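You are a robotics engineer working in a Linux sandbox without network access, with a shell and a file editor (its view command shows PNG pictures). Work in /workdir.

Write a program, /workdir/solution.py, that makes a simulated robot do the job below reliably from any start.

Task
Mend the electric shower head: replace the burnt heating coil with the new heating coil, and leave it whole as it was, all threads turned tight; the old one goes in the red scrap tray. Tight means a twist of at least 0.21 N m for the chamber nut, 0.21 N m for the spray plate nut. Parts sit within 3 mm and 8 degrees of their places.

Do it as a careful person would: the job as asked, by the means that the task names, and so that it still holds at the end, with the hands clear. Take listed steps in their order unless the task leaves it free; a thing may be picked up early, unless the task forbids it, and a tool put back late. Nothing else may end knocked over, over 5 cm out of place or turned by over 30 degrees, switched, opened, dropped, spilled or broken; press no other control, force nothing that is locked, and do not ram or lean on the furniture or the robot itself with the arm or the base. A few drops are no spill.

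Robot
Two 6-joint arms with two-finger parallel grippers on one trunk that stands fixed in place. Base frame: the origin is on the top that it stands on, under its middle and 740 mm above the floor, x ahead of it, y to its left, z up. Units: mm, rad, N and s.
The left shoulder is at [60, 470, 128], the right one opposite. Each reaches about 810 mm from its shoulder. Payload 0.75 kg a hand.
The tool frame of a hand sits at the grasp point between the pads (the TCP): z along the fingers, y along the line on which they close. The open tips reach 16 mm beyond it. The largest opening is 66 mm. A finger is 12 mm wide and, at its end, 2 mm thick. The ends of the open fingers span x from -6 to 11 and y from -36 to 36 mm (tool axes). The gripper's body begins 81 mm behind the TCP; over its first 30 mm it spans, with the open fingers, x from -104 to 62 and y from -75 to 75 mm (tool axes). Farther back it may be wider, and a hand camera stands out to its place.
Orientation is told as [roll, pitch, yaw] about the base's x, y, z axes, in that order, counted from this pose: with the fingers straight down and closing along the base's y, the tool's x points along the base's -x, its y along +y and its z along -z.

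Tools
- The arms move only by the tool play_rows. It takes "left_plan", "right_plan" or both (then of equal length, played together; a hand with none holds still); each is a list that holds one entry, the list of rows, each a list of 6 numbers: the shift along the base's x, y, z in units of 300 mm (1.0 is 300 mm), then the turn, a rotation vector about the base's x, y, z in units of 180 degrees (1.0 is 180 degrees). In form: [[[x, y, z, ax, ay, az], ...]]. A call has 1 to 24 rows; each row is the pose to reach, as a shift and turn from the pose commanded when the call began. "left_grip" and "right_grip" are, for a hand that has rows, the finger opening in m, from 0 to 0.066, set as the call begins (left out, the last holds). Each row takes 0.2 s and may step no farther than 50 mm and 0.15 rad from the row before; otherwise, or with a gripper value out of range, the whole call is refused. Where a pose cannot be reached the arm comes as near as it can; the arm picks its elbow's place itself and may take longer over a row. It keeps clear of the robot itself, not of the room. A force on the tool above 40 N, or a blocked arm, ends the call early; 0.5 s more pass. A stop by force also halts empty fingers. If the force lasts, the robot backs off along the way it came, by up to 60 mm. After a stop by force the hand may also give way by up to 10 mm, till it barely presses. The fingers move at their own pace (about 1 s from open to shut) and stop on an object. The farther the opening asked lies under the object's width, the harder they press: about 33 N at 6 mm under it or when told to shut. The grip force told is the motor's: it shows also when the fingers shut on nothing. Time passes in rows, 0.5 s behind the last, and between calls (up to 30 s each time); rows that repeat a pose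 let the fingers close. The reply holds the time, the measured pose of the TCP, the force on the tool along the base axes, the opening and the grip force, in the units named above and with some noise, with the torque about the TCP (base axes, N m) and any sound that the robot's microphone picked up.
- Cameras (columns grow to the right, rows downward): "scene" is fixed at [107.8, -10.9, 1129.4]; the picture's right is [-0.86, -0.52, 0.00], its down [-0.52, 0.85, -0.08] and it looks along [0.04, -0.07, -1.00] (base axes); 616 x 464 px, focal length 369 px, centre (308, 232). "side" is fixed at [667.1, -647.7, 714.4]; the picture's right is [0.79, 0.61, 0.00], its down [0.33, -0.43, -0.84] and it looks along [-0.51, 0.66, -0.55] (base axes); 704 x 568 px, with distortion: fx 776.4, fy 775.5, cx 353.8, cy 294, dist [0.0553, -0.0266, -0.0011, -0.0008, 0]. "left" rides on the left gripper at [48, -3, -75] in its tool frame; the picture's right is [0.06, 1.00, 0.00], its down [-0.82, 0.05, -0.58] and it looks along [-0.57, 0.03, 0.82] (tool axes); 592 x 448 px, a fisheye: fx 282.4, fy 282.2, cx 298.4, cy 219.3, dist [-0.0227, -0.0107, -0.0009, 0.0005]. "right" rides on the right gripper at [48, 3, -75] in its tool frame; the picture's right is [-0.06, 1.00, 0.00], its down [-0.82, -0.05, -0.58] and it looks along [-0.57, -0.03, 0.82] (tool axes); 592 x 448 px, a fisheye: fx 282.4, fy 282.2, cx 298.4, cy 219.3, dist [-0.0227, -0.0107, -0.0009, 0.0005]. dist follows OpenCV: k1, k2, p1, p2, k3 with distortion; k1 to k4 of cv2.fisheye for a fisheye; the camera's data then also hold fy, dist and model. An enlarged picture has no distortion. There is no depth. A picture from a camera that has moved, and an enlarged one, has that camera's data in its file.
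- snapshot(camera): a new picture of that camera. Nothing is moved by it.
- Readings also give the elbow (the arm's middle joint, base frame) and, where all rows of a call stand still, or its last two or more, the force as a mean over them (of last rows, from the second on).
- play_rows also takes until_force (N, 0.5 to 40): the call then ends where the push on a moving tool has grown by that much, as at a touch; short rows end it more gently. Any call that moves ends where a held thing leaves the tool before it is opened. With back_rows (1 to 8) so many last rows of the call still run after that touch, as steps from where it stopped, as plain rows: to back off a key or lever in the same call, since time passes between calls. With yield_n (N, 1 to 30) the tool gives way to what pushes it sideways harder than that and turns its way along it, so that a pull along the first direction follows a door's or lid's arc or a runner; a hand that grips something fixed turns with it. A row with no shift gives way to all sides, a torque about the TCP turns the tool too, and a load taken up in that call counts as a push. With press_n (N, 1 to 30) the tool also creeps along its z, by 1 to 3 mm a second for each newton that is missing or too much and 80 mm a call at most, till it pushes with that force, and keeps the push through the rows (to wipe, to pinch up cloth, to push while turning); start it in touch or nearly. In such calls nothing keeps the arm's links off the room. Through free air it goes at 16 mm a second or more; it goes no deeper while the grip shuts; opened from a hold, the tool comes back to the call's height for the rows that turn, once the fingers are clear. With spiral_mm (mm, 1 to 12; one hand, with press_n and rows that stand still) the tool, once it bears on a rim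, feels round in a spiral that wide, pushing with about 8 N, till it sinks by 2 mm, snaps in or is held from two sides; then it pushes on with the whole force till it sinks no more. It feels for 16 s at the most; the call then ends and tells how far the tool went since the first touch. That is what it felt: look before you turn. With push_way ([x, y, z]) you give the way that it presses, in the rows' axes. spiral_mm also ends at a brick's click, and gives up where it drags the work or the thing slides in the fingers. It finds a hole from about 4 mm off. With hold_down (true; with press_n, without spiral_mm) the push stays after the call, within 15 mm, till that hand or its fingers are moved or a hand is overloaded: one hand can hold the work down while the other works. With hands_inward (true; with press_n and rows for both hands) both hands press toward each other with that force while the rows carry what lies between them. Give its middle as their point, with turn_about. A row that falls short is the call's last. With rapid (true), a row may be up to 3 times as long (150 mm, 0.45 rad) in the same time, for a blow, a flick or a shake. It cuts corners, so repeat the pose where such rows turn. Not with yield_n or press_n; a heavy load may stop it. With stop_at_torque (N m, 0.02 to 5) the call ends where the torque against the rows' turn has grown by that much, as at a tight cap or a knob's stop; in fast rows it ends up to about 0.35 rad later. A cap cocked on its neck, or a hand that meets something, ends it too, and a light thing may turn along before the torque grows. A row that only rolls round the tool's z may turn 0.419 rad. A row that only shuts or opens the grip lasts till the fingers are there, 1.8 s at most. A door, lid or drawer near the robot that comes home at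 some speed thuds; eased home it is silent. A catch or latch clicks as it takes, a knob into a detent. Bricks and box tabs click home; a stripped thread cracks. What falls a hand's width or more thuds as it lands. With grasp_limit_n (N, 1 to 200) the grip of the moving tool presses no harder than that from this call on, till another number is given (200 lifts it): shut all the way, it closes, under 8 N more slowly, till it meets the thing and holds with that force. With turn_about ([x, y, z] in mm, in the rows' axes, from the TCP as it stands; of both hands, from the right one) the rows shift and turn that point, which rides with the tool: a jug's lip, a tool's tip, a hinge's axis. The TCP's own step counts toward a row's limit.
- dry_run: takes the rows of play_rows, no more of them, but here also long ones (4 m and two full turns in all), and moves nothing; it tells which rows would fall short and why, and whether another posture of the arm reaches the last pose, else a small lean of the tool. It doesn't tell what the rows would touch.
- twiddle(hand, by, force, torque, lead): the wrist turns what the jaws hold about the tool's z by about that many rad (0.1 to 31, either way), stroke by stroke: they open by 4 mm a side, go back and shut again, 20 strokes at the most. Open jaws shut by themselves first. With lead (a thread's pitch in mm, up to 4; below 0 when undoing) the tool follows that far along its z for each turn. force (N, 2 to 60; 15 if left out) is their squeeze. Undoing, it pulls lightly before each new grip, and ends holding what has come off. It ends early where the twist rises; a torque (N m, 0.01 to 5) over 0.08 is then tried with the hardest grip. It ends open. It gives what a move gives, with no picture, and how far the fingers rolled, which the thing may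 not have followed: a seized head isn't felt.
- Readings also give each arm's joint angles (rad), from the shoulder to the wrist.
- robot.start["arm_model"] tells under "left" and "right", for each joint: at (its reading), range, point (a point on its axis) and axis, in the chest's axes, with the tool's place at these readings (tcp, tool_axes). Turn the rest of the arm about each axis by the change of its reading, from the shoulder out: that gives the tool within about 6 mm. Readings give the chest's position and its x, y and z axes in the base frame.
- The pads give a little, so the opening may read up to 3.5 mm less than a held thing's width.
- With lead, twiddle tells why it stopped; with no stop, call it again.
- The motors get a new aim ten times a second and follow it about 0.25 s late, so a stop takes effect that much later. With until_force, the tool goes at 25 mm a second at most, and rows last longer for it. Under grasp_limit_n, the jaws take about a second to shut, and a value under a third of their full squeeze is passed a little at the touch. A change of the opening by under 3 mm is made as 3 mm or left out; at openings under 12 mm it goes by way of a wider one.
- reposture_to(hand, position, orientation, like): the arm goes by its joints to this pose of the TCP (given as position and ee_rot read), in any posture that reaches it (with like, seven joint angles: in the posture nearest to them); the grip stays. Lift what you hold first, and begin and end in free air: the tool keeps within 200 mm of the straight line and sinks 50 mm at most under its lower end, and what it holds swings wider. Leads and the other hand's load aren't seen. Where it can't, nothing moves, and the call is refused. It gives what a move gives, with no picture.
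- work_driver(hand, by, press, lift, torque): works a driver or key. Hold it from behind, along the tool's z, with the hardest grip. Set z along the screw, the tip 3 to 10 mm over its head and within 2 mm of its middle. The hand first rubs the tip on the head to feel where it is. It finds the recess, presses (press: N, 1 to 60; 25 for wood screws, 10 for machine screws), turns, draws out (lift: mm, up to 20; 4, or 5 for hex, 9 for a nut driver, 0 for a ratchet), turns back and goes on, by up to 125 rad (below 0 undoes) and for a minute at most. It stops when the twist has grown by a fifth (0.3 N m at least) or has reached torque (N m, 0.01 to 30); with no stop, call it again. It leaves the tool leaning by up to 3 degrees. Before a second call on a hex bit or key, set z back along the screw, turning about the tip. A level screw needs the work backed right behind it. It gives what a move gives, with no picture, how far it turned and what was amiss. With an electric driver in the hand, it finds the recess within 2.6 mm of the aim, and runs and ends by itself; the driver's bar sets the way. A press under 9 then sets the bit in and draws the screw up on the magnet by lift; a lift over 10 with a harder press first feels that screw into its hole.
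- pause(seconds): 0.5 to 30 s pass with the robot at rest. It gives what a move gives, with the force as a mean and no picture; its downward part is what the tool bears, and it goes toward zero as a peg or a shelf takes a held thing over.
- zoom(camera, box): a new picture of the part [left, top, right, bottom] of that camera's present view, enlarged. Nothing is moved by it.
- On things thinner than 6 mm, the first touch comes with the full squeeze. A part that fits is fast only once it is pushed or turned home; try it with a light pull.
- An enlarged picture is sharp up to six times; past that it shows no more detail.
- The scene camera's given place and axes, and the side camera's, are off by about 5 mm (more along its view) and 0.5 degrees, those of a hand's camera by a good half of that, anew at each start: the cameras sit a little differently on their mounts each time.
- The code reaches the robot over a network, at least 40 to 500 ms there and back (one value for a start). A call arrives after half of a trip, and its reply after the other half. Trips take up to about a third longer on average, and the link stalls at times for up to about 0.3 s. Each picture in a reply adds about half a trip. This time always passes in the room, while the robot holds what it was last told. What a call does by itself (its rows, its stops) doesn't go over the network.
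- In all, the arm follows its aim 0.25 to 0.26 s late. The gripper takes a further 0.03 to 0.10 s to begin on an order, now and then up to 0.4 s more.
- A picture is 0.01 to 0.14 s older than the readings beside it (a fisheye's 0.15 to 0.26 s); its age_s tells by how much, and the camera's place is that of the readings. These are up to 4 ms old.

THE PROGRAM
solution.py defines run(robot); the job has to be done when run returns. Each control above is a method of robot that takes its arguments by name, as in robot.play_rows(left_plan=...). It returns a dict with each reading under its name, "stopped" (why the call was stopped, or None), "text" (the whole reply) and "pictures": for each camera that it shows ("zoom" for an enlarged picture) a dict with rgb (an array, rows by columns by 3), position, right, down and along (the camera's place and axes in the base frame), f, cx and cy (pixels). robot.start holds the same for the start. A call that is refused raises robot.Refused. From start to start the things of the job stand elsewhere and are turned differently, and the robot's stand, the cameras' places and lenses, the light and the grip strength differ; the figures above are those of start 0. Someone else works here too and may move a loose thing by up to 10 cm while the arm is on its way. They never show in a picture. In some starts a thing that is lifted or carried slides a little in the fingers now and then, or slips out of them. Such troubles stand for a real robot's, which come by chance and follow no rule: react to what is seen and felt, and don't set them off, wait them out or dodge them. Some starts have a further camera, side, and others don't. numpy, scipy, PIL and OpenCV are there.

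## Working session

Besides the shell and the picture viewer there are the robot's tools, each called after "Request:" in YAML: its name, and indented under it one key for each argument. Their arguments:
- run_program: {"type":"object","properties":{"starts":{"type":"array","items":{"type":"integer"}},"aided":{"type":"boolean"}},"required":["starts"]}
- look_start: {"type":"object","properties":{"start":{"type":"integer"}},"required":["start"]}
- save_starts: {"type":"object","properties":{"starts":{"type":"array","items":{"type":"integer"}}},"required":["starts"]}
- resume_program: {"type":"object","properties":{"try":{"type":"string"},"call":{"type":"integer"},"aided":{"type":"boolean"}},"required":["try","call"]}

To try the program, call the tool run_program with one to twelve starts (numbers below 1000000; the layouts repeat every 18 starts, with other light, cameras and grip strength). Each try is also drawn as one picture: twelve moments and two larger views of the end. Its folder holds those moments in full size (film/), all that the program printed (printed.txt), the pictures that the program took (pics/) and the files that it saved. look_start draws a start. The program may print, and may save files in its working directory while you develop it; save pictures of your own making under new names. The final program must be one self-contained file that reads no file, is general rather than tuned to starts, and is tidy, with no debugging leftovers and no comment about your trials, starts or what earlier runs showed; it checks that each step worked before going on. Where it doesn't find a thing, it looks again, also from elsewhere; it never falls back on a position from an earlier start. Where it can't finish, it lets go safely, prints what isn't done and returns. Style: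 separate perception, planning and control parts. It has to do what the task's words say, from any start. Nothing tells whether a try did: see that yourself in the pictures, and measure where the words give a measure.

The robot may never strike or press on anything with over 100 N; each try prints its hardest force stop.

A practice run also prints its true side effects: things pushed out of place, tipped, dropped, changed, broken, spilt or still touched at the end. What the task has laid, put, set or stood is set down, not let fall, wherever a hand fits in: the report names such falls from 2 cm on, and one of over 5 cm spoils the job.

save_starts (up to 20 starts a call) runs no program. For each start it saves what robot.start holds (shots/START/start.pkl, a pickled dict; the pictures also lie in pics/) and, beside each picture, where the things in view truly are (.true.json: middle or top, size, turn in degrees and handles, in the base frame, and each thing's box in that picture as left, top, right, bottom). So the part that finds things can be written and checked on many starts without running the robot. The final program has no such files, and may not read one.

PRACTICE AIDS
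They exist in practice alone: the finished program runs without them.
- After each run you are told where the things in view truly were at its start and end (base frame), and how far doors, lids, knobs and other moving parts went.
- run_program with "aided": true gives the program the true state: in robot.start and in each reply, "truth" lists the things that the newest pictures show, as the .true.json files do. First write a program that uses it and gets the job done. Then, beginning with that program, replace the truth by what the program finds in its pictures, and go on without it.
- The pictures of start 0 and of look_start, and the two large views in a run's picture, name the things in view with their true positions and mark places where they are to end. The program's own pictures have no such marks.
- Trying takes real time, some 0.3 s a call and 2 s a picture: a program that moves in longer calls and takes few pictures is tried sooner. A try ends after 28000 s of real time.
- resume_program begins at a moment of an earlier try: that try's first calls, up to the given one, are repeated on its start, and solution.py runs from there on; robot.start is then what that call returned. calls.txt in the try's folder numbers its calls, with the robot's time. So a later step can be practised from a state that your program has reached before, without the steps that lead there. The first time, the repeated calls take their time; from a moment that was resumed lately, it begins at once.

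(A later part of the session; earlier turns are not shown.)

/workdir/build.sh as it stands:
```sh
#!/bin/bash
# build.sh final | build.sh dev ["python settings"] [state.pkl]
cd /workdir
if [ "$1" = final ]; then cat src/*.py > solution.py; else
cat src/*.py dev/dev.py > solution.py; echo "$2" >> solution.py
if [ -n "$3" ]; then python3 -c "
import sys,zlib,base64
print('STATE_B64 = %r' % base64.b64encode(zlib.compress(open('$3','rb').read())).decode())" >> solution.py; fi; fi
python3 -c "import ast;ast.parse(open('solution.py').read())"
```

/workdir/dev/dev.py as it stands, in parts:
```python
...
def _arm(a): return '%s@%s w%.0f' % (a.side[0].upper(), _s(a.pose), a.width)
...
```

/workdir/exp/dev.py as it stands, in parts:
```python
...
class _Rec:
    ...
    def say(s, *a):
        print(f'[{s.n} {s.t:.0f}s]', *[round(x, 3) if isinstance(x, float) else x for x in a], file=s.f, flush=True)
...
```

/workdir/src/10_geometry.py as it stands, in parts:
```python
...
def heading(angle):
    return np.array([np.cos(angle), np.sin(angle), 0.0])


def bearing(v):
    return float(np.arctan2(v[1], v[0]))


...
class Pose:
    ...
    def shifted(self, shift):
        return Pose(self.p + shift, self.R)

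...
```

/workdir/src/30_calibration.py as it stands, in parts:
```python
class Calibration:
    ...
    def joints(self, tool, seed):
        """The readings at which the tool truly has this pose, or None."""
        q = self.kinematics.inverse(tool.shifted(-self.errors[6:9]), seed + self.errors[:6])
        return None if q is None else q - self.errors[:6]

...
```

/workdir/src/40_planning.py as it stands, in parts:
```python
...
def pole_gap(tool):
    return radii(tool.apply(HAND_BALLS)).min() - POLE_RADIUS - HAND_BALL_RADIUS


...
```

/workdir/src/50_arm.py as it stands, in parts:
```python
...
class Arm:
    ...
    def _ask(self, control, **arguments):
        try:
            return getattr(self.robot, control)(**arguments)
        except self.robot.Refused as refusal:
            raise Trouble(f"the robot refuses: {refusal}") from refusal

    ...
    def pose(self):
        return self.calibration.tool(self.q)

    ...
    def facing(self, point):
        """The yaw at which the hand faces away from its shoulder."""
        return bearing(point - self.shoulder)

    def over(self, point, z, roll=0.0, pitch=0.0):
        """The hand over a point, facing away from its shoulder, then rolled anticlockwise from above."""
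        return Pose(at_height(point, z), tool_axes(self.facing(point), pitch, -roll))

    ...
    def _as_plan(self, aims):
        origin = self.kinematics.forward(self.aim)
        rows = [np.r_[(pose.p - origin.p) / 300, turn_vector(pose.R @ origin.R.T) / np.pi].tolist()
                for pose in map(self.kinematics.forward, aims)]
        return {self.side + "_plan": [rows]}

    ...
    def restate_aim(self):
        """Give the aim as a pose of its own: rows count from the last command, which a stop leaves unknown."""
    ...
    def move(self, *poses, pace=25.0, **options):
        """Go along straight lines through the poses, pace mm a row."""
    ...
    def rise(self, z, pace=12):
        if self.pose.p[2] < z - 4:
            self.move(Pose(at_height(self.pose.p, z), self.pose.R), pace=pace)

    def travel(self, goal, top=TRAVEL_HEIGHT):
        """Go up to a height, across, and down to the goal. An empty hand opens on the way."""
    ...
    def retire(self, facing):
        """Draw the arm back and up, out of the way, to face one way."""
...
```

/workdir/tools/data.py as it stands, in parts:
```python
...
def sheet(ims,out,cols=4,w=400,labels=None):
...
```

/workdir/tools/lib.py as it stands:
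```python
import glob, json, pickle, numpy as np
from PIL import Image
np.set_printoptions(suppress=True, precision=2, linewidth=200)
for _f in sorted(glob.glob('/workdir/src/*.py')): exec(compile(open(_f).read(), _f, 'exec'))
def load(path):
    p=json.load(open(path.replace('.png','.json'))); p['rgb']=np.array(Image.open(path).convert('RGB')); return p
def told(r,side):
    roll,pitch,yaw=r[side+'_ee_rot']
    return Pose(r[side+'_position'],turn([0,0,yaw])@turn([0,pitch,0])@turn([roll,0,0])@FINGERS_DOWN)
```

View /workdir/v/a.png

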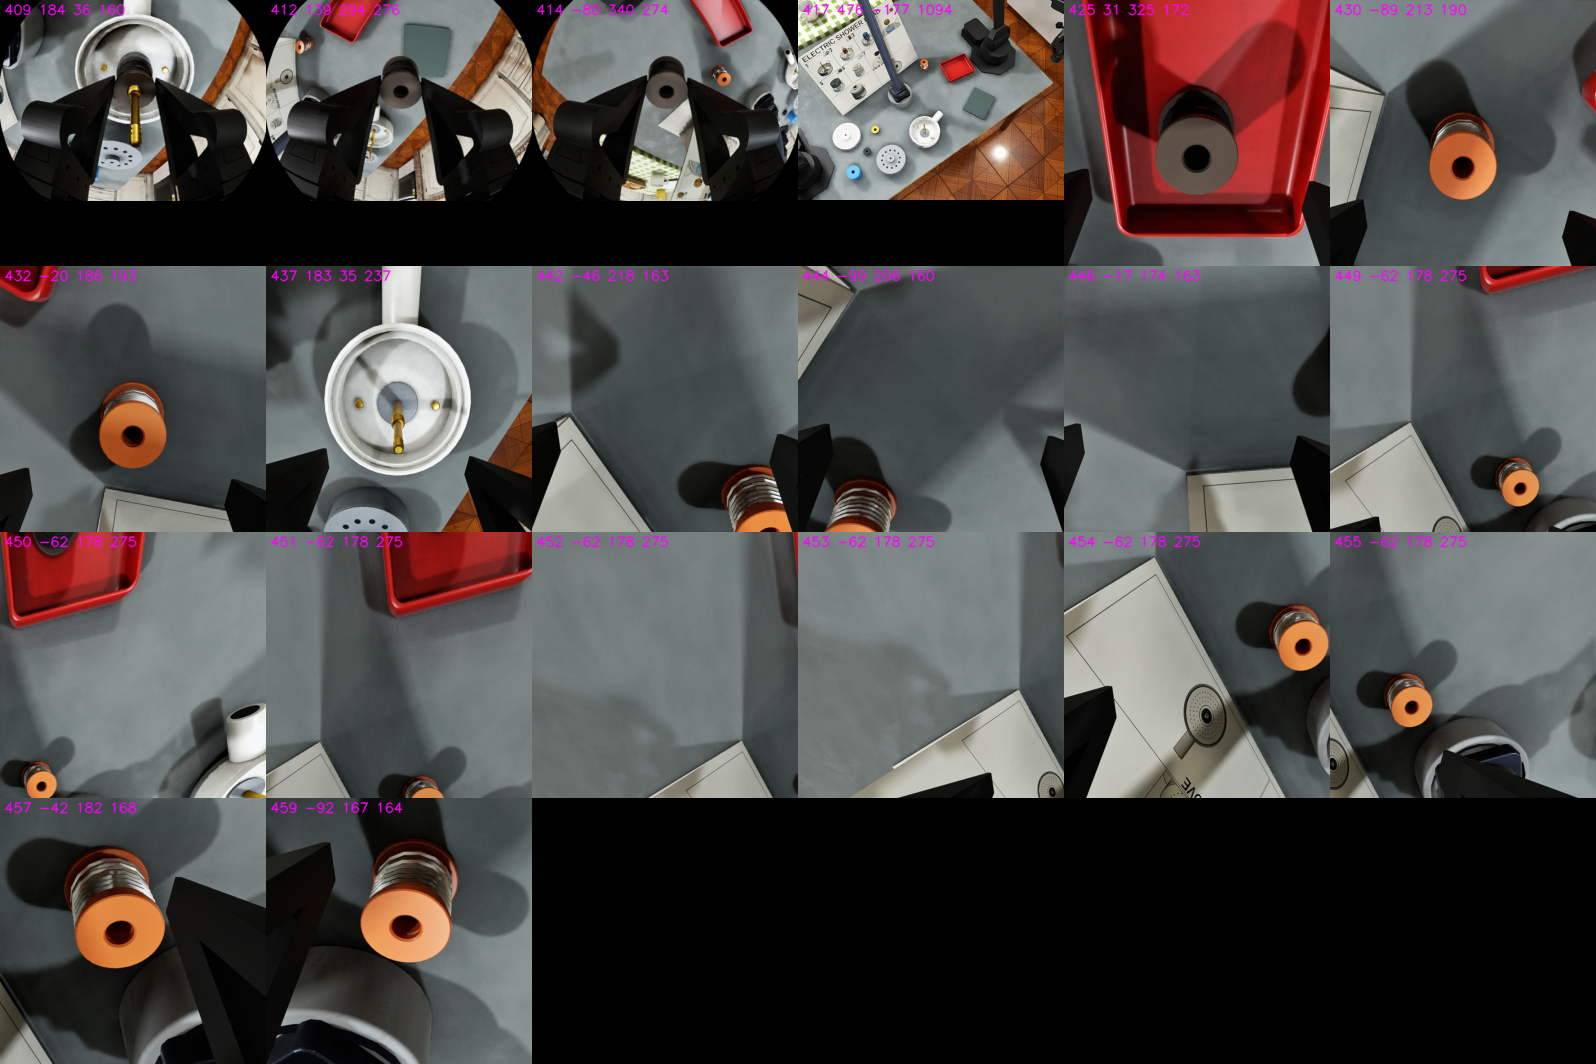

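```bash
cd /workdir; grep -rhoi ".\{0,160\}out of reach.\{0,260\}" runs/*/trace.txt runs/*/printed.txt 2>/dev/null | grep -v "While trying" | cut -c1-420 | sort | uniq | head -20; echo ----; grep -rhoi ".\{0,100\}fall short.\{0,300\}" runs/*/trace.txt runs/*/printed.txt 2>/dev/null | cut -c1-420 | sort | uniq | head -12; ls runs/042_start48/film; cat dev/dev.py
```

```text
[107 226s]   <play_rows> ["right hand out of reach, approached as far as the arm can: row 7 (row 7: the arm would meet the robot's body; short by 2.0 mm and 0.052 rad)"]
[107 226s] ##### TROUBLE the right hand was stopped: out of reach
[110 193s]   <play_rows> ["right hand out of reach, approached as far as the arm can: row 2 (row 2: the arm would meet the robot's body; short by 9.0 mm and 0.07 rad)"]
[110 193s] ##### TROUBLE the right hand was stopped: out of reach
[119 256s]   <play_rows> ["right hand out of reach, approached as far as the arm can: row 7 (row 7: the arm would meet the robot's body; short by 2.0 mm and 0.052 rad)"]
[119 256s] ##### TROUBLE the right hand was stopped: out of reach
[122 219s]   <play_rows> ["right hand out of reach, approached as far as the arm can: row 2 (row 2: the arm would meet the robot's body; short by 8.0 mm and 0.052 rad)"]
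[122 219s] ##### TROUBLE the right hand was stopped: out of reach
[306 482s]   <play_rows>  ["left hand out of reach, approached as far as the arm can: row 10 (row 10: the arm would meet the robot's body; short by 8.0 mm and 0.0 rad)"]
[307 483s]   <play_rows>  ["left hand out of reach, approached as far as the arm can: row 1 (row 1: the arm would meet the robot's body; short by 12.0 mm and 0.0 rad)"]
[312 474s]   <play_rows>  ["left hand out of reach, approached as far as the arm can: row 8 (row 8: the arm would meet the robot's body; short by 14.0 mm and 0.0 rad)"]
[313 474s]   <play_rows>  ["left hand out of reach, approached as far as the arm can: row 1 (row 1: the arm would meet the robot's body; short by 27.0 mm and 0.035 rad)"]
[314 475s]   <play_rows>  ["left hand out of reach, approached as far as the arm can: row 1 (row 1: the arm would meet the robot's body; short by 11.0 mm and 0.017 rad)"]
[427 716s]   <play_rows>  ["right hand out of reach, approached as far as the arm can: row 17 (row 17: the arm can't take that pose from this posture; short by 9.0 mm and 0.052 rad)", 'stops so far: 1, the hardest at 41 N']
[43 58s]   <play_rows>  ["right hand out of reach, approached as far as the arm can: row 5 (row 5: the arm would meet the robot's body; short by 0.0 mm and 0.401 rad)"]
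[56 71s]   <play_rows>  ["right hand out of reach, approached as far as the arm can: row 5 (row 5: the arm would meet the robot's body; short by 3.0 mm and 0.035 rad)"]
[613 1049s]   <play_rows>  ["right hand out of reach, approached as far as the arm can: row 1 (row 1: the arm can't take that pose from this posture; short by 0.0 mm and 0.052 rad)", 'stops so far: 11, the hardest at 59 N']
[671 1378s]   <play_rows> ["right hand out of reach, approached as far as the arm can: row 5 (row 5: the arm can't take that pose from this posture; short by 6.0 mm and 0.052 rad)"]
[671 1378s] ##### TROUBLE the right hand was stopped: out of reach
[83 166s]   <play_rows> ["right hand out of reach, approached as far as the arm can: row 8 (row 8: the arm would meet the robot's body; short by 5.0 mm and 0.157 rad)"]
----
DRY left hand would fall short: row 8, 9, 10, 11, 12, 13 (row 8: joint 6 at its end (1 is at the shoulder); short by 2.0 mm and 2.356 rad; another posture of the arm reaches the last pose)
[0 0s] base 130 -0.8 right hand would fall short: row 4, 5, 6, 7, 8 (row 4: the arm would meet the robot's body; short by 8.0 mm and 0.0 rad; no clear posture reaches the last pose from here)
[0 0s] base 130 -1.57 right hand would fall short: row 4, 5, 6, 7, 8 (row 4: the arm would meet the robot's body; short by 8.0 mm and 0.0 rad; no clear posture reaches the last pose from here)
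[0 0s] base 130 0 right hand would fall short: row 7, 8 (row 7: the arm would meet the robot's body; short by 8.0 mm and 0.0 rad; no clear posture reaches the last pose from here; it does with the tool turned by [-0.157, -0.209, 0.0] rad about the base axes)
[0 0s] base 130 0.8 right hand would fall short: row 4, 5, 6, 7, 8 (row 4: the arm would meet the robot's body; short by 9.0 mm and 0.0 rad; no clear posture reaches the last pose from here)
[0 0s] base 130 1.57 right hand would fall short: row 2, 3, 4, 5, 6, 7, 8 (row 2: joint 6 at its end (1 is at the shoulder); short by 2.0 mm and 1.623 rad; no clear posture reaches the last pose from here)
[0 0s] base 130 2.4 right hand would fall short: row 2, 3, 4, 5, 6, 7, 8 (row 2: joint 6 at its end (1 is at the shoulder); short by 2.0 mm and 0.768 rad; no clear posture reaches the last pose from here)
[0 0s] base 148 -0.8 right hand would fall short: row 6, 7, 8 (row 6: the arm would meet the robot's body; short by 16.0 mm and 0.0 rad; no clear posture reaches the last pose from here; it does with the tool turned by [-0.524, -0.087, 0.0] rad about the base axes)
[0 0s] base 148 -1.57 right hand would fall short: row 4, 5, 6, 7, 8 (row 4: the arm would meet the robot's body; short by 6.0 mm and 0.0 rad; no clear posture reaches the last pose from here)
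[0 0s] base 148 0.8 right hand would fall short: row 5, 6, 7, 8 (row 5: the arm would meet the robot's body; short by 18.0 mm and 0.0 rad; no clear posture reaches the last pose from here; it does with the tool turned by [-0.506, -0.105, 0.0] rad about the base axes)
[0 0s] base 148 1.57 right hand would fall short: row 2, 3, 4, 5, 6, 7, 8 (row 2: joint 6 at its end (1 is at the shoulder); short by 2.0 mm and 1.623 rad; no clear posture reaches the last pose from here)
[0 0s] base 148 2.4 right hand would fall short: row 2, 3, 4, 5, 6, 7, 8 (row 2: joint 6 at its end (1 is at the shoulder); short by 2.0 mm and 0.785 rad; no clear posture reaches the last pose from here; it does with the tool turned by [-0.262, -0.052, 0.0] rad about the base ax
00_0s.png
01_37s.png
02_85s.png
03_138s.png
04_226s.png
05_361s.png
06_506s.png
07_660s.png
08_814s.png
09_1004s.png
10_1235s.png
11_1478s.png


# ---- development logging
import pickle as _pk, traceback as _tb, io as _io, base64 as _b64, zlib as _zl, functools as _ft, time as _time
np.set_printoptions(suppress=True, precision=1, linewidth=250)
STATE_B64 = None
FIRST, LAST, EXTRA, PRE = 0, 99, None, None
VIEWS = {}; STACK = []
NAMES = {BODY: 'shower head body', OLD_COIL: 'burnt heating coil', NEW_COIL: 'new heating coil', CHAMBER: 'heating chamber',
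         CHAMBER_NUT: 'chamber nut', BOWL: 'spreader bowl', PLATE: 'spray plate', PLATE_NUT: 'spray plate nut'}
def _s(x):
    if isinstance(x, Pose): return '<%.1f %.1f %.1f y%.0f t%.1f>' % (*x.p, np.degrees(x.yaw), np.degrees(min(x.tilt, np.pi - x.tilt) if abs(x.axis[2]) > 0.9 else x.tilt))
    if isinstance(x, Part): return x.name
    if isinstance(x, Arm): return x.side[0].upper()
    if isinstance(x, View): return 'view'
    if isinstance(x, (float, np.floating)): return '%.3g' % x if abs(x) < 10 else '%.1f' % x
    if isinstance(x, np.ndarray): return '[' + ' '.join('%.1f' % v for v in x.ravel()[:8]) + ']'
    if isinstance(x, list) and len(x) > 4: return '..'
    if isinstance(x, (list, tuple)): return '(' + ','.join(map(_s, x[:4])) + ')'
    if isinstance(x, (Repair, Lookout, Bench)): return ''
    return str(x)[:40]
def _t(part):
    t = REC.truth.get(NAMES.get(part, part))
    if not t: return ''
    c = np.array(t['centre'], float)
    if part is BODY: c = c - 23 * heading(np.radians(t['yaw'] + 90))
    return '{%s %.0f %.0f %s y%.0f t%s%s}' % (t['name'].split()[-1] if part not in (OLD_COIL, NEW_COIL) else t['name'].split()[0], c[0], c[1], '-'.join('%.0f' % z for z in t['foot_top_z']),
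        wrap(t['yaw'] + 90 * (part is BODY), 360), t['tilt'], '' if t['n'] == REC.n else ' old%d' % (REC.n - t['n']))
def _arm(a): return '%s@%s w%.0f' % (a.side[0].upper(), _s(a.pose), a.width)
def _trace(owner, name, after=None, enter=False):
    f = getattr(owner, name) if owner else globals()[name]
    @_ft.wraps(f)
    def g(*a, **k):
        head = name + '(' + ' '.join(filter(None, [*map(_s, a), *('%s=%s' % (x, _s(y)) for x, y in k.items())])) + ')'
        if enter: say('>' + head)
        STACK.append(name); t0 = _time.process_time()
        try: r = f(*a, **k)
        except Trouble as e:
            STACK.pop(); say('!' + name, e); raise
        STACK.pop(); dt = _time.process_time() - t0
        if after is not False: say(name if enter else head, '' if r is None else '= ' + _s(r), after(*a) if after else '', 'cpu%.0f' % dt if dt > 2 and not owner else '')
        return r
    if owner: setattr(owner, name, g)
    else: globals()[name] = g
_trace(None, 'find_part', lambda v, p, *a: _t(p))
for _n in ('find_tip', 'find_pipe', 'find_heads'): _trace(None, _n, lambda *a: _t(BODY))
for _n in ('find_places', 'fit_coil'): _trace(None, _n, lambda *a: _t(NEW_COIL))
_trace(None, 'find_tray', lambda *a: _t('red scrap tray'))
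_trace(Bench, 'free_spot')
_trace(Arm, 'reach', lambda a, *w: 'miss %s' % _s(a.pose.p - w[-1].p))
_trace(Arm, 'can_reach')
_trace(Arm, 'clasp', lambda a, *r: _arm(a) + ' ' + _t(BODY))
_trace(Arm, 'bear_down', lambda a, *r: _arm(a) + ' f' + _s(np.array(REC.last[a.side + '_force'])) + ' ' + a.heard[-8:] + _t(BODY))
_trace(Arm, 'reach_from_side', lambda a, *r: 'q' + _s(a.q))
_trace(Arm, 'restate_aim', lambda a: _arm(a))
_trace(Arm, 'let_go', lambda a: _arm(a))
_trace(Lookout, 'calibrate', lambda s, a, *r: _s(s.head) + ' q%s foot%s cam%s' % (_s(a.calibration.errors[:6] * 1000), _s(a.calibration.errors[6:9]), _s(a.calibration.errors[12:])) + _t(BODY))
_trace(Repair, 'carry_head', lambda s, *r: _s(s.seen.head) + _t(BODY), True)
_trace(Repair, 'comes_free', lambda s, a: _arm(a) + _t(BODY))
_trace(Repair, 'set_down', lambda s, a, *r: _arm(a), True)
_trace(Repair, 'thread_on', lambda s, a: _arm(a), True)
_trace(Repair, 'wind_back', lambda s, *r: _arm(s.worker) + _t(BODY) + ''.join(_t(p) for p in (PLATE_NUT, CHAMBER_NUT) if REC.truth.get(NAMES[p], {}).get('n') == REC.n))
_trace(Repair, 'turns_tight', lambda s, nut, *r: ' '.join('%.0f' % (100 * t) for t in TWISTS[-34:]) + _t(nut) + _t(BODY))
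_trace(Repair, 'unload', None, True)
_fit = Calibration.fit
def _logged_fit(self, sightings, *a):
    r = _fit(self, sightings, *a); say('fit', len(sightings), len(sightings[-1][2]), _s(r)); return r
Calibration.fit = _logged_fit
_nudge = Arm.nudge
def _logged_nudge(self, goal, point=np.zeros(3), *a, **k):
    before = self.pose.apply(point); _nudge(self, goal, point, *a, **k)
    if k.get('touching'): say('peck from', _s(before), 'to', _s(self.pose.apply(point)), 'goal', _s(goal.apply(point)), _t(self.load), _t(BODY))
Arm.nudge = _logged_nudge
TWISTS = []
_roll = Arm.roll
def _logged_roll(self, to, *a, **k):
    r = _roll(self, to, *a, **k)
    if STACK[-1:] == ['turns_tight']: TWISTS.append(-self.twist)
    elif 'stop_at_torque' in k or k.get('grip') == 0: TWISTS.clear(); say('stroke', r, _arm(self), 'q6 %.2f tw %.2f' % (self.q[5], self.twist), _t(BODY))
    return r
Arm.roll = _logged_roll
_look = Arm.look
def _logged_look(self, box=None):
    v = _look(self, box)
    VIEWS[REC.n] = dict(tag=REC.task + ' / ' + ' '.join(STACK), side=self.side, zoom=box is not None, pose=(v.pose.p, v.pose.R), tool=(self.pose.p, self.pose.R), opening=self.width,
                        truth={k: t for k, t in REC.truth.items() if t['n'] == REC.n})
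    return v
Arm.look = _logged_look
class _Rec:
    def __init__(s, robot):
        s._r = robot; s.start = s.last = robot.start; s.Refused = robot.Refused; s.log = []; s.n = 0; s.f = open('trace.txt', 'w'); s.truth = {}; s.t = robot.start.get('time_s', 0); s.task = ''
        s._truth(robot.start)
    def _truth(s, r):
        for t in r.get('truth') or []: s.truth[t['name']] = dict(t, n=s.n)
    def say(s, *a):
        print(f'[{s.n} {s.t:.0f}s]', *[x for x in a if not (isinstance(x, str) and x == '')], file=s.f, flush=True)
    def __getattr__(s, name):
        if name.startswith('__'): raise AttributeError(name)
        def f(**kw):
            try:
                r = getattr(s._r, name)(**kw)
            except s.Refused as e:
                s.say('  <%s> REFUSED' % name, str(e)[:300]); raise
            s.n += 1; s._truth(r); s.t = r.get('time_s', s.t)
            if 'left_force' in r: s.last = r
            pics = {k: {a: b for a, b in p.items() if a != 'rgb'} for k, p in r.get('pictures', {}).items()}
            s.log.append((s.n, name, kw, {**{k: v for k, v in r.items() if k != 'pictures'}, 'pictures': pics}))
            x = [l for l in r['text'].split('\n') if l and not l.startswith(('left_', 'right_', 'chest', 'time_s', 'left joints', 'right joints', 'taken', 'stops so far', 'stopped')) and 'it has an f' not in l and 'every row is' not in l]
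            if x or r['stopped']: s.say('  <%s>' % name, (r['stopped'] or '').split('; the commanded')[0], str(x)[:200] if x else '', '/'.join(STACK))
            return r
        return f
    def dump(s):
        _pk.dump(VIEWS, open('views.pkl', 'wb'))
        _pk.dump(dict(log=s.log, start={k: v for k, v in s.start.items() if k != 'pictures'}), open('log.pkl', 'wb'))
class _P(_pk.Pickler):
    def persistent_id(s, o):
        if o is REC: return 'REC'
        if isinstance(o, type) and globals().get(o.__name__) is o and o.__module__ == Pose.__module__: return 'cls:' + o.__name__
        if isinstance(o, Part): return 'cls:' + next(k for k in ('BODY', 'OLD_COIL', 'NEW_COIL', 'CHAMBER', 'CHAMBER_NUT', 'BOWL', 'PLATE', 'PLATE_NUT') if globals()[k] is o)
        if isinstance(o, np.ndarray) and o.size > 150000: return 'none'
        if isinstance(o, np.ndarray) and o.shape == Bench().points.shape: return 'grid'
class _U(_pk.Unpickler):
    def persistent_load(s, i):
        return REC if i == 'REC' else None if i == 'none' else Bench().points if i == 'grid' else globals()[i[4:]]
def stash(label, obj):
    with open(f'state_{REC.n:04d}_{label}.pkl', 'wb') as f: _P(f).dump((REC.n, REC.truth, obj))
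def restore():
    REC.n, truth, obj = _U(_io.BytesIO(_zl.decompress(_b64.b64decode(STATE_B64)))).load()
    REC.truth = {**truth, **REC.truth}
    return obj
def run(robot):
    global say, REC
    REC = _Rec(robot); say = REC.say
    try:
        repair = restore() if STATE_B64 else Repair(REC)
        def logged(index, task, step):
            def f():
                REC.task = task; say('=====', index, task); del STACK[:]
                try: step()
                except Trouble as e: say('##### TROUBLE', e); raise
                stash('step%d' % (index + 1), repair)
            return task, f
        steps = [logged(i, *s) for i, s in enumerate(repair.steps())][FIRST:LAST]
        repair.carry_out(([logged(97, 'pre', lambda: PRE(repair))] if PRE else []) + steps + ([logged(98, 'extra', lambda: EXTRA(repair))] if EXTRA else []))
        say('end cpu %.0f' % _time.process_time())
    except Exception:
        say(_tb.format_exc()[-1500:]); print(_tb.format_exc().strip().split('\n')[-1])
    finally:
        REC.dump()
```

```bash
cd /workdir; cat > /tmp/ends.py <<'E'
exec(open('/workdir/tools/data.py').read())
import sys
run=sys.argv[1]; ims=[];labs=[]
for f in sorted(glob.glob(f'/workdir/runs/{run}_start*/film.png')):
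    im=np.array(Image.open(f).convert('RGB')); ims.append(im[600:1000,54:586]); labs.append(f.split('/')[-2])
sheet(ims,'/workdir/v/b.png',3,532,labs)
M=np.array(Image.open('/workdir/v/b.png')); print(M.shape)
E
python3 /tmp/ends.py 042
```

```text
(1600, 1596, 3)
```

View /workdir/v/b.png

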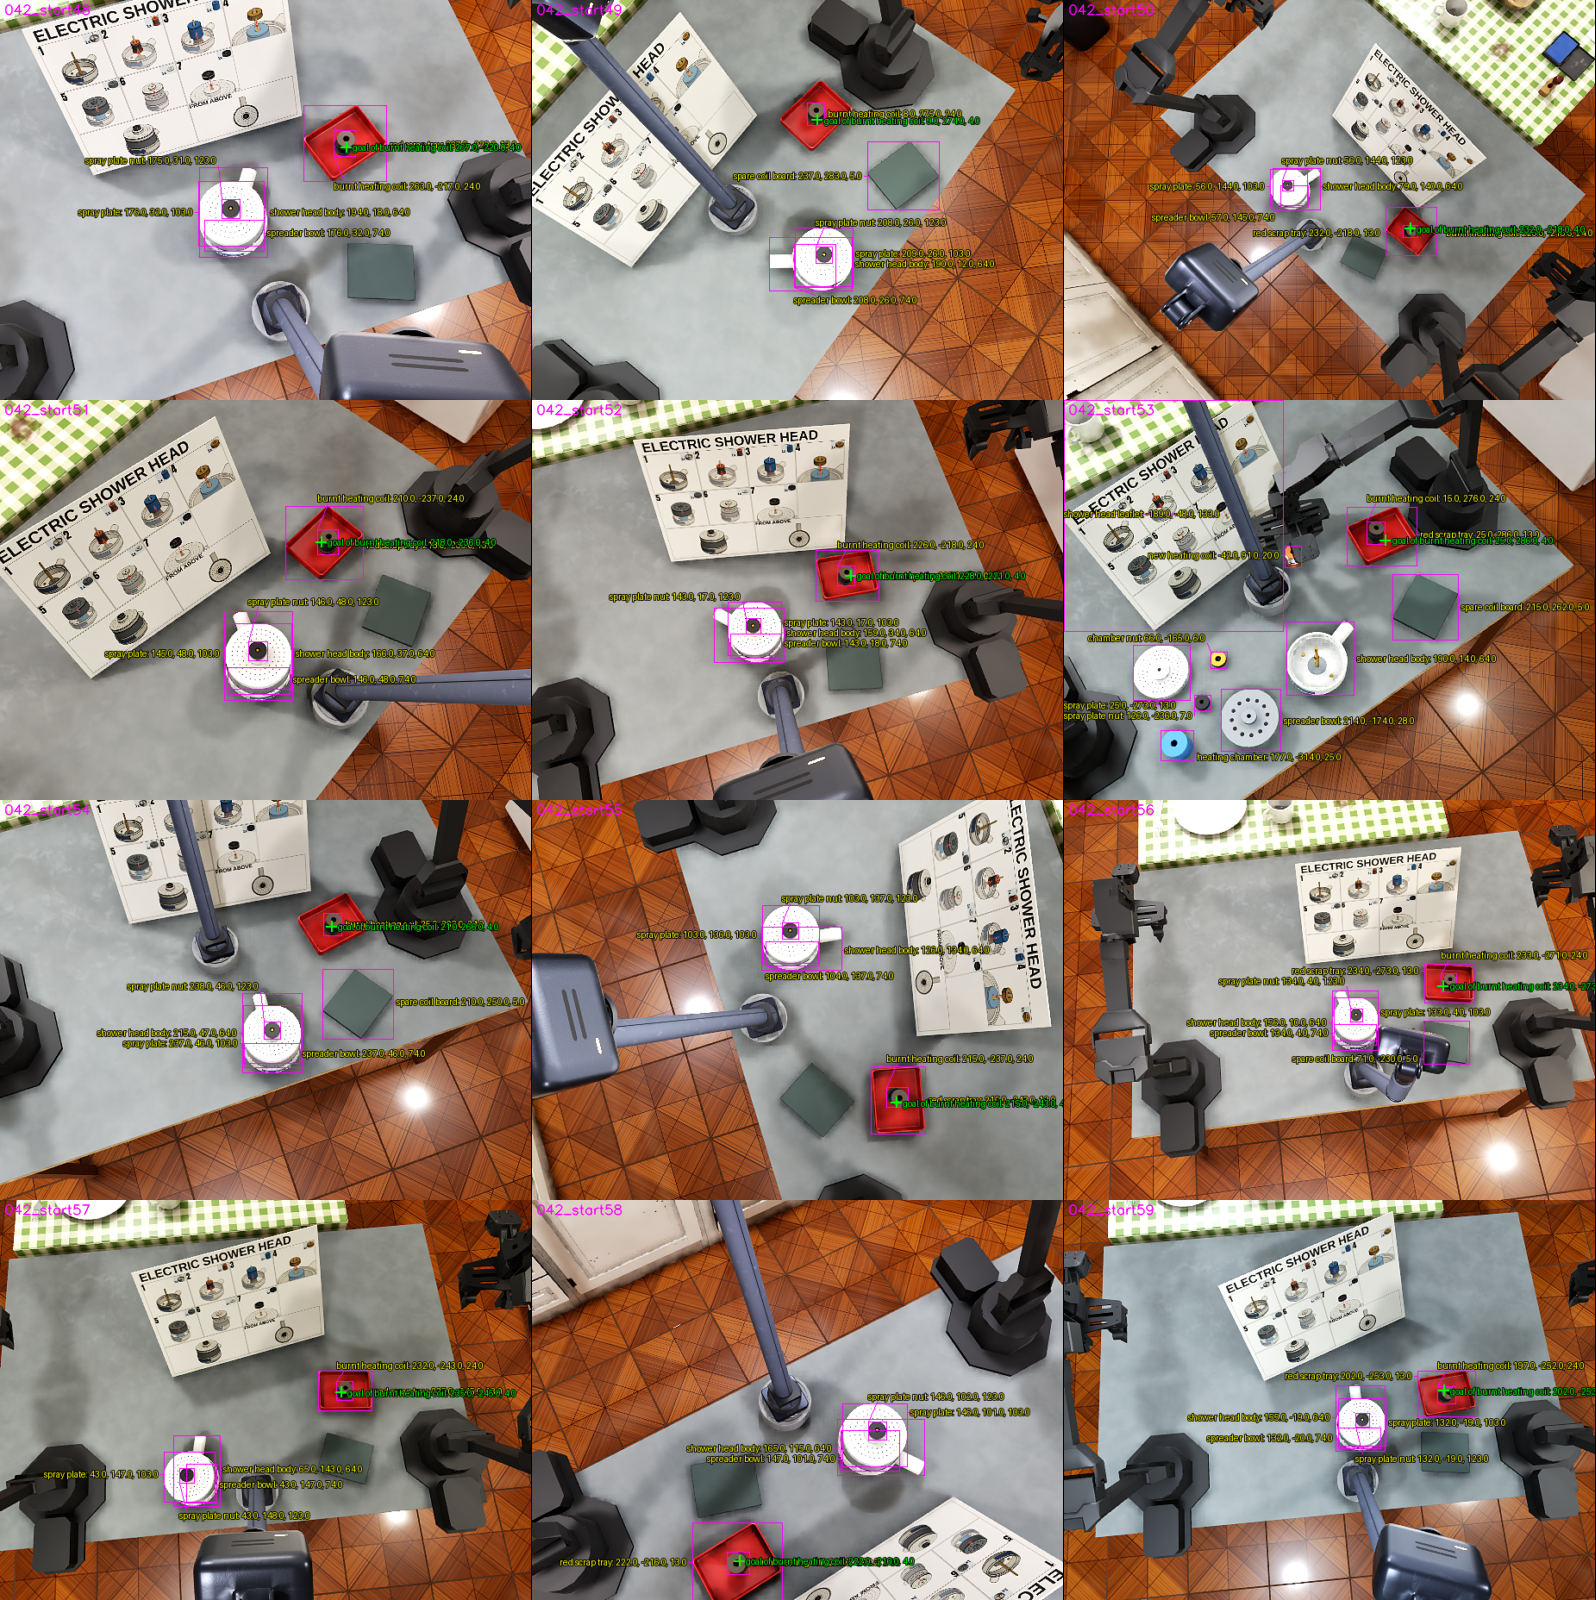

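```bash
cd /workdir; cat > /tmp/setpole.py <<'E'
FIRST, LAST = 0, 0
import re as _re
def EXTRA(rep):
    a=rep.worker; a.retire(0); a.retire(a.facing(np.array([30,150,0.])))
    def dry(poses):
        aims=[a.q]
        for p in poses:
            q=a.calibration.joints(p,aims[-1])
            if q is None: break
            aims.append(q)
        t=a._ask('dry_run',**a._as_plan(aims[1:]))['text']
        return next((l for l in t.split('\n') if 'fall short' in l),'ok')
    RS=np.arange(150,57,-4.0)
    for b,z in ((115,47),(85,47),(50,47),(100,20),(100,200)):
        for roll,pitch in ((0,0),(0.8,0),(1.6,0),(-1.6,0),(0,0.3),(0,0.5),(0,0.7)):
            poses=[a.over(r*heading(np.radians(b)),z,roll,pitch) for r in RS]
            t=dry(poses); m=_re.search(r'short: row (\d+)',t); k=int(m.group(1))-1 if m else None
            say('POLE',b,z,roll,pitch,'first bad r',None if k is None else RS[k],'gap %.0f'%pole_gap(poses[-1 if k is None else k]),t[t.find('('):][:60])
    say('MIDWAY',dry([a.over(np.array([110,110,0.]),200,0),a.over(np.array([-110,110,0.]),300,0)]))
    def hit(roll):
        a.travel(a.over(np.array([20,190,0.]),200,roll)); start=a.aim
        try: a.move(a.over(np.array([10,70,0.]),200,roll),pace=8,rest=True)
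        except Trouble as e: say('HIT',e,_arm(a),'gap %.0f'%pole_gap(a.pose))
        return start
    for roll in (1.6,0):
        start=hit(roll)
        try: a.rise(240); say('ROSE',_arm(a))
        except Trouble as e: say('RISE',e,_arm(a))
        a.aim=start; a.restate_aim(); say('BACK',_arm(a),a.stopped)
        if pole_gap(a.pose)<30:
            a.move(a.pose.shifted(30*heading(bearing(a.pose.p))),pace=45,touching=True); say('AWAY',_arm(a),a.stopped); a.aim_exact=False
    hit(1.6)
    a.move(a.pose.shifted(20*heading(bearing(a.pose.p))),pace=45,touching=True); say('AWAY',_arm(a),a.stopped)
    a.retire(0); say('END',_arm(a))
E
./build.sh dev "$(cat /tmp/setpole.py)"
```

```text
(no output)
```

Request:
run_program:
  starts: [53]
  aided: true

```text
start 53: the program ran to its end; ended at 69 s after 53 calls; force stops 0; side effects: none; picture: runs/043_start53/film.png
truly, at the start (base frame, mm): shower head body middle [202.0, 1.0, 64.0], turned 112.0 degrees; spreader bowl middle [223.0, 10.0, 74.0], turned 112.0 degrees; spray plate middle [223.0, 10.0, 103.0], turned 112.0 degrees; new heating coil middle [165.0, 170.0, 17.0], turned 132.0 degrees; spray plate nut middle [223.0, 10.0, 123.0], turned 112.0 degrees; scrap tray top [25.0, 286.0, 4.0], turned 81.0 degrees; spare coil board middle [215.0, 262.0, 5.0], turned 116.0 degrees; red scrap tray middle [25.0, 286.0, 13.0], turned 81.0 degrees
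truly, at the end (base frame, mm): shower head body middle [202.0, 1.0, 64.0], turned 112.0 degrees; spreader bowl middle [223.0, 10.0, 74.0], turned 112.0 degrees; spray plate middle [223.0, 10.0, 103.0], turned 112.0 degrees; new heating coil middle [165.0, 170.0, 17.0], turned 132.0 degrees; spray plate nut middle [223.0, 10.0, 123.0], turned 112.0 degrees; scrap tray top [25.0, 286.0, 4.0], turned 81.0 degrees; spare coil board middle [215.0, 262.0, 5.0], turned 116.0 degrees
The shower head is mended.
```

```bash
cd /workdir; grep -v "<dry_run>" runs/043_start53/trace.txt | cut -c1-230
```

```text
[0 0s] ===== 98 extra
[1 1s] restate_aim(L) L@<322.1 372.9 285.0 y180 t1.0> w66
[5 11s] POLE 115 47 0 0 first bad r 102.0 gap 12 (row 13: the arm would meet the robot's body; short by 6.0 m
[6 11s] POLE 115 47 0.8 0 first bad r 138.0 gap 2 (row 4: the arm would meet the robot's body; short by 4.0 mm
[7 11s] POLE 115 47 1.6 0 first bad r 90.0 gap 5 (row 16: the arm would meet the robot's body; short by 6.0 m
[8 11s] POLE 115 47 -1.6 0 first bad r 86.0 gap 4 (row 17: the arm would meet the robot's body; short by 4.0 m
[9 11s] POLE 115 47 0 0.3 first bad r 98.0 gap 16 (row 14: the arm would meet the robot's body; short by 4.0 m
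[10 11s] POLE 115 47 0 0.5 first bad r 74.0 gap 8 (row 20: the arm would meet the robot's body; short by 5.0 m
[11 11s] POLE 115 47 0 0.7 first bad r None gap 13 k
[12 11s] POLE 85 47 0 0 first bad r 126.0 gap -10 (row 7: the arm would meet the robot's body; short by 5.0 mm
[13 11s] POLE 85 47 0.8 0 first bad r 78.0 gap 3 (row 19: the arm would meet the robot's body; short by 4.0 m
[14 11s] POLE 85 47 1.6 0 first bad r 90.0 gap -14 (row 16: the arm would meet the robot's body; short by 5.0 m
[15 11s] POLE 85 47 -1.6 0 first bad r 90.0 gap -14 (row 16: the arm would meet the robot's body; short by 6.0 m
[16 11s] POLE 85 47 0 0.3 first bad r 82.0 gap -16 (row 18: the arm would meet the robot's body; short by 6.0 m
[17 11s] POLE 85 47 0 0.5 first bad r None gap -13 k
[18 11s] POLE 85 47 0 0.7 first bad r None gap 15 k
[19 11s] POLE 50 47 0 0 first bad r 74.0 gap -2 (row 20: the arm would meet the robot's body; short by 4.0 m
[20 11s] POLE 50 47 0.8 0 first bad r 90.0 gap -14 (row 16: the arm would meet the robot's body; short by 6.0 m
[21 11s] POLE 50 47 1.6 0 first bad r 86.0 gap 4 (row 17: the arm would meet the robot's body; short by 4.0 m
[22 11s] POLE 50 47 -1.6 0 first bad r 86.0 gap 2 (row 17: the arm would meet the robot's body; short by 3.0 m
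[23 11s] POLE 50 47 0 0.3 first bad r 74.0 gap -6 (row 20: the arm would meet the robot's body; short by 3.0 m
[24 11s] POLE 50 47 0 0.5 first bad r 74.0 gap 8 (row 20: the arm would meet the robot's body; short by 6.0 m
[25 11s] POLE 50 47 0 0.7 first bad r None gap 13 k
[26 11s] POLE 100 20 0 0 first bad r 126.0 gap 6 (row 7: the arm would meet the robot's body; short by 4.0 mm
[27 11s] POLE 100 20 0.8 0 first bad r 74.0 gap -19 (row 20: the arm would meet the robot's body; short by 4.0 m
[28 11s] POLE 100 20 1.6 0 first bad r 106.0 gap 8 (row 12: the arm would meet the robot's body; short by 4.0 m
[29 11s] POLE 100 20 -1.6 0 first bad r 106.0 gap 10 (row 12: the arm would meet the robot's body; short by 4.0 m
[30 11s] POLE 100 20 0 0.3 first bad r 90.0 gap -3 (row 16: the arm would meet the robot's body; short by 6.0 m
[31 11s] POLE 100 20 0 0.5 first bad r 62.0 gap -7 (row 23: the arm would meet the robot's body; short by 4.0 m
[32 11s] POLE 100 20 0 0.7 first bad r None gap 15 k
[33 11s] POLE 100 200 0 0 first bad r 122.0 gap 3 (row 8: the arm would meet the robot's body; short by 4.0 mm
[34 11s] POLE 100 200 0.8 0 first bad r 78.0 gap -19 (row 19: the arm would meet the robot's body; short by 4.0 m
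[35 11s] POLE 100 200 1.6 0 first bad r 74.0 gap -23 (row 20: the arm would meet the robot's body; short by 7.0 m
[36 11s] POLE 100 200 -1.6 0 first bad r 82.0 gap -13 (row 18: the arm would meet the robot's body; short by 4.0 m
[37 11s] POLE 100 200 0 0.3 first bad r None gap -32 k
[38 11s] POLE 100 200 0 0.5 first bad r None gap -11 k
[39 11s] POLE 100 200 0 0.7 first bad r None gap 15 k
[40 11s] MIDWAY left hand would fall short: row 2 (row 2: the arm would meet the robot's body; short by 88.0 mm and 0.209 rad; another posture of the arm reaches the last pose)
[43 34s] ROSE L@<9.3 71.1 240.2 y175 t0.4> w66
[44 36s] restate_aim(L) L@<18.7 187.1 197.6 y174 t0.5> w66
[44 36s] BACK L@<18.7 187.1 197.6 y174 t0.5> w66
[47 47s] ROSE L@<11.2 70.4 238.3 y83 t0.2> w66
[48 49s] restate_aim(L) L@<21.1 190.3 202.8 y82 t0.1> w66
[48 49s] BACK L@<21.1 190.3 202.8 y82 t0.1> w66
[51 59s] AWAY L@<12.9 87.0 199.7 y175 t0.3> w66
[53 69s] END L@<299.9 469.5 322.3 y-180 t0.2> w66
[53 69s] end cpu 2
```

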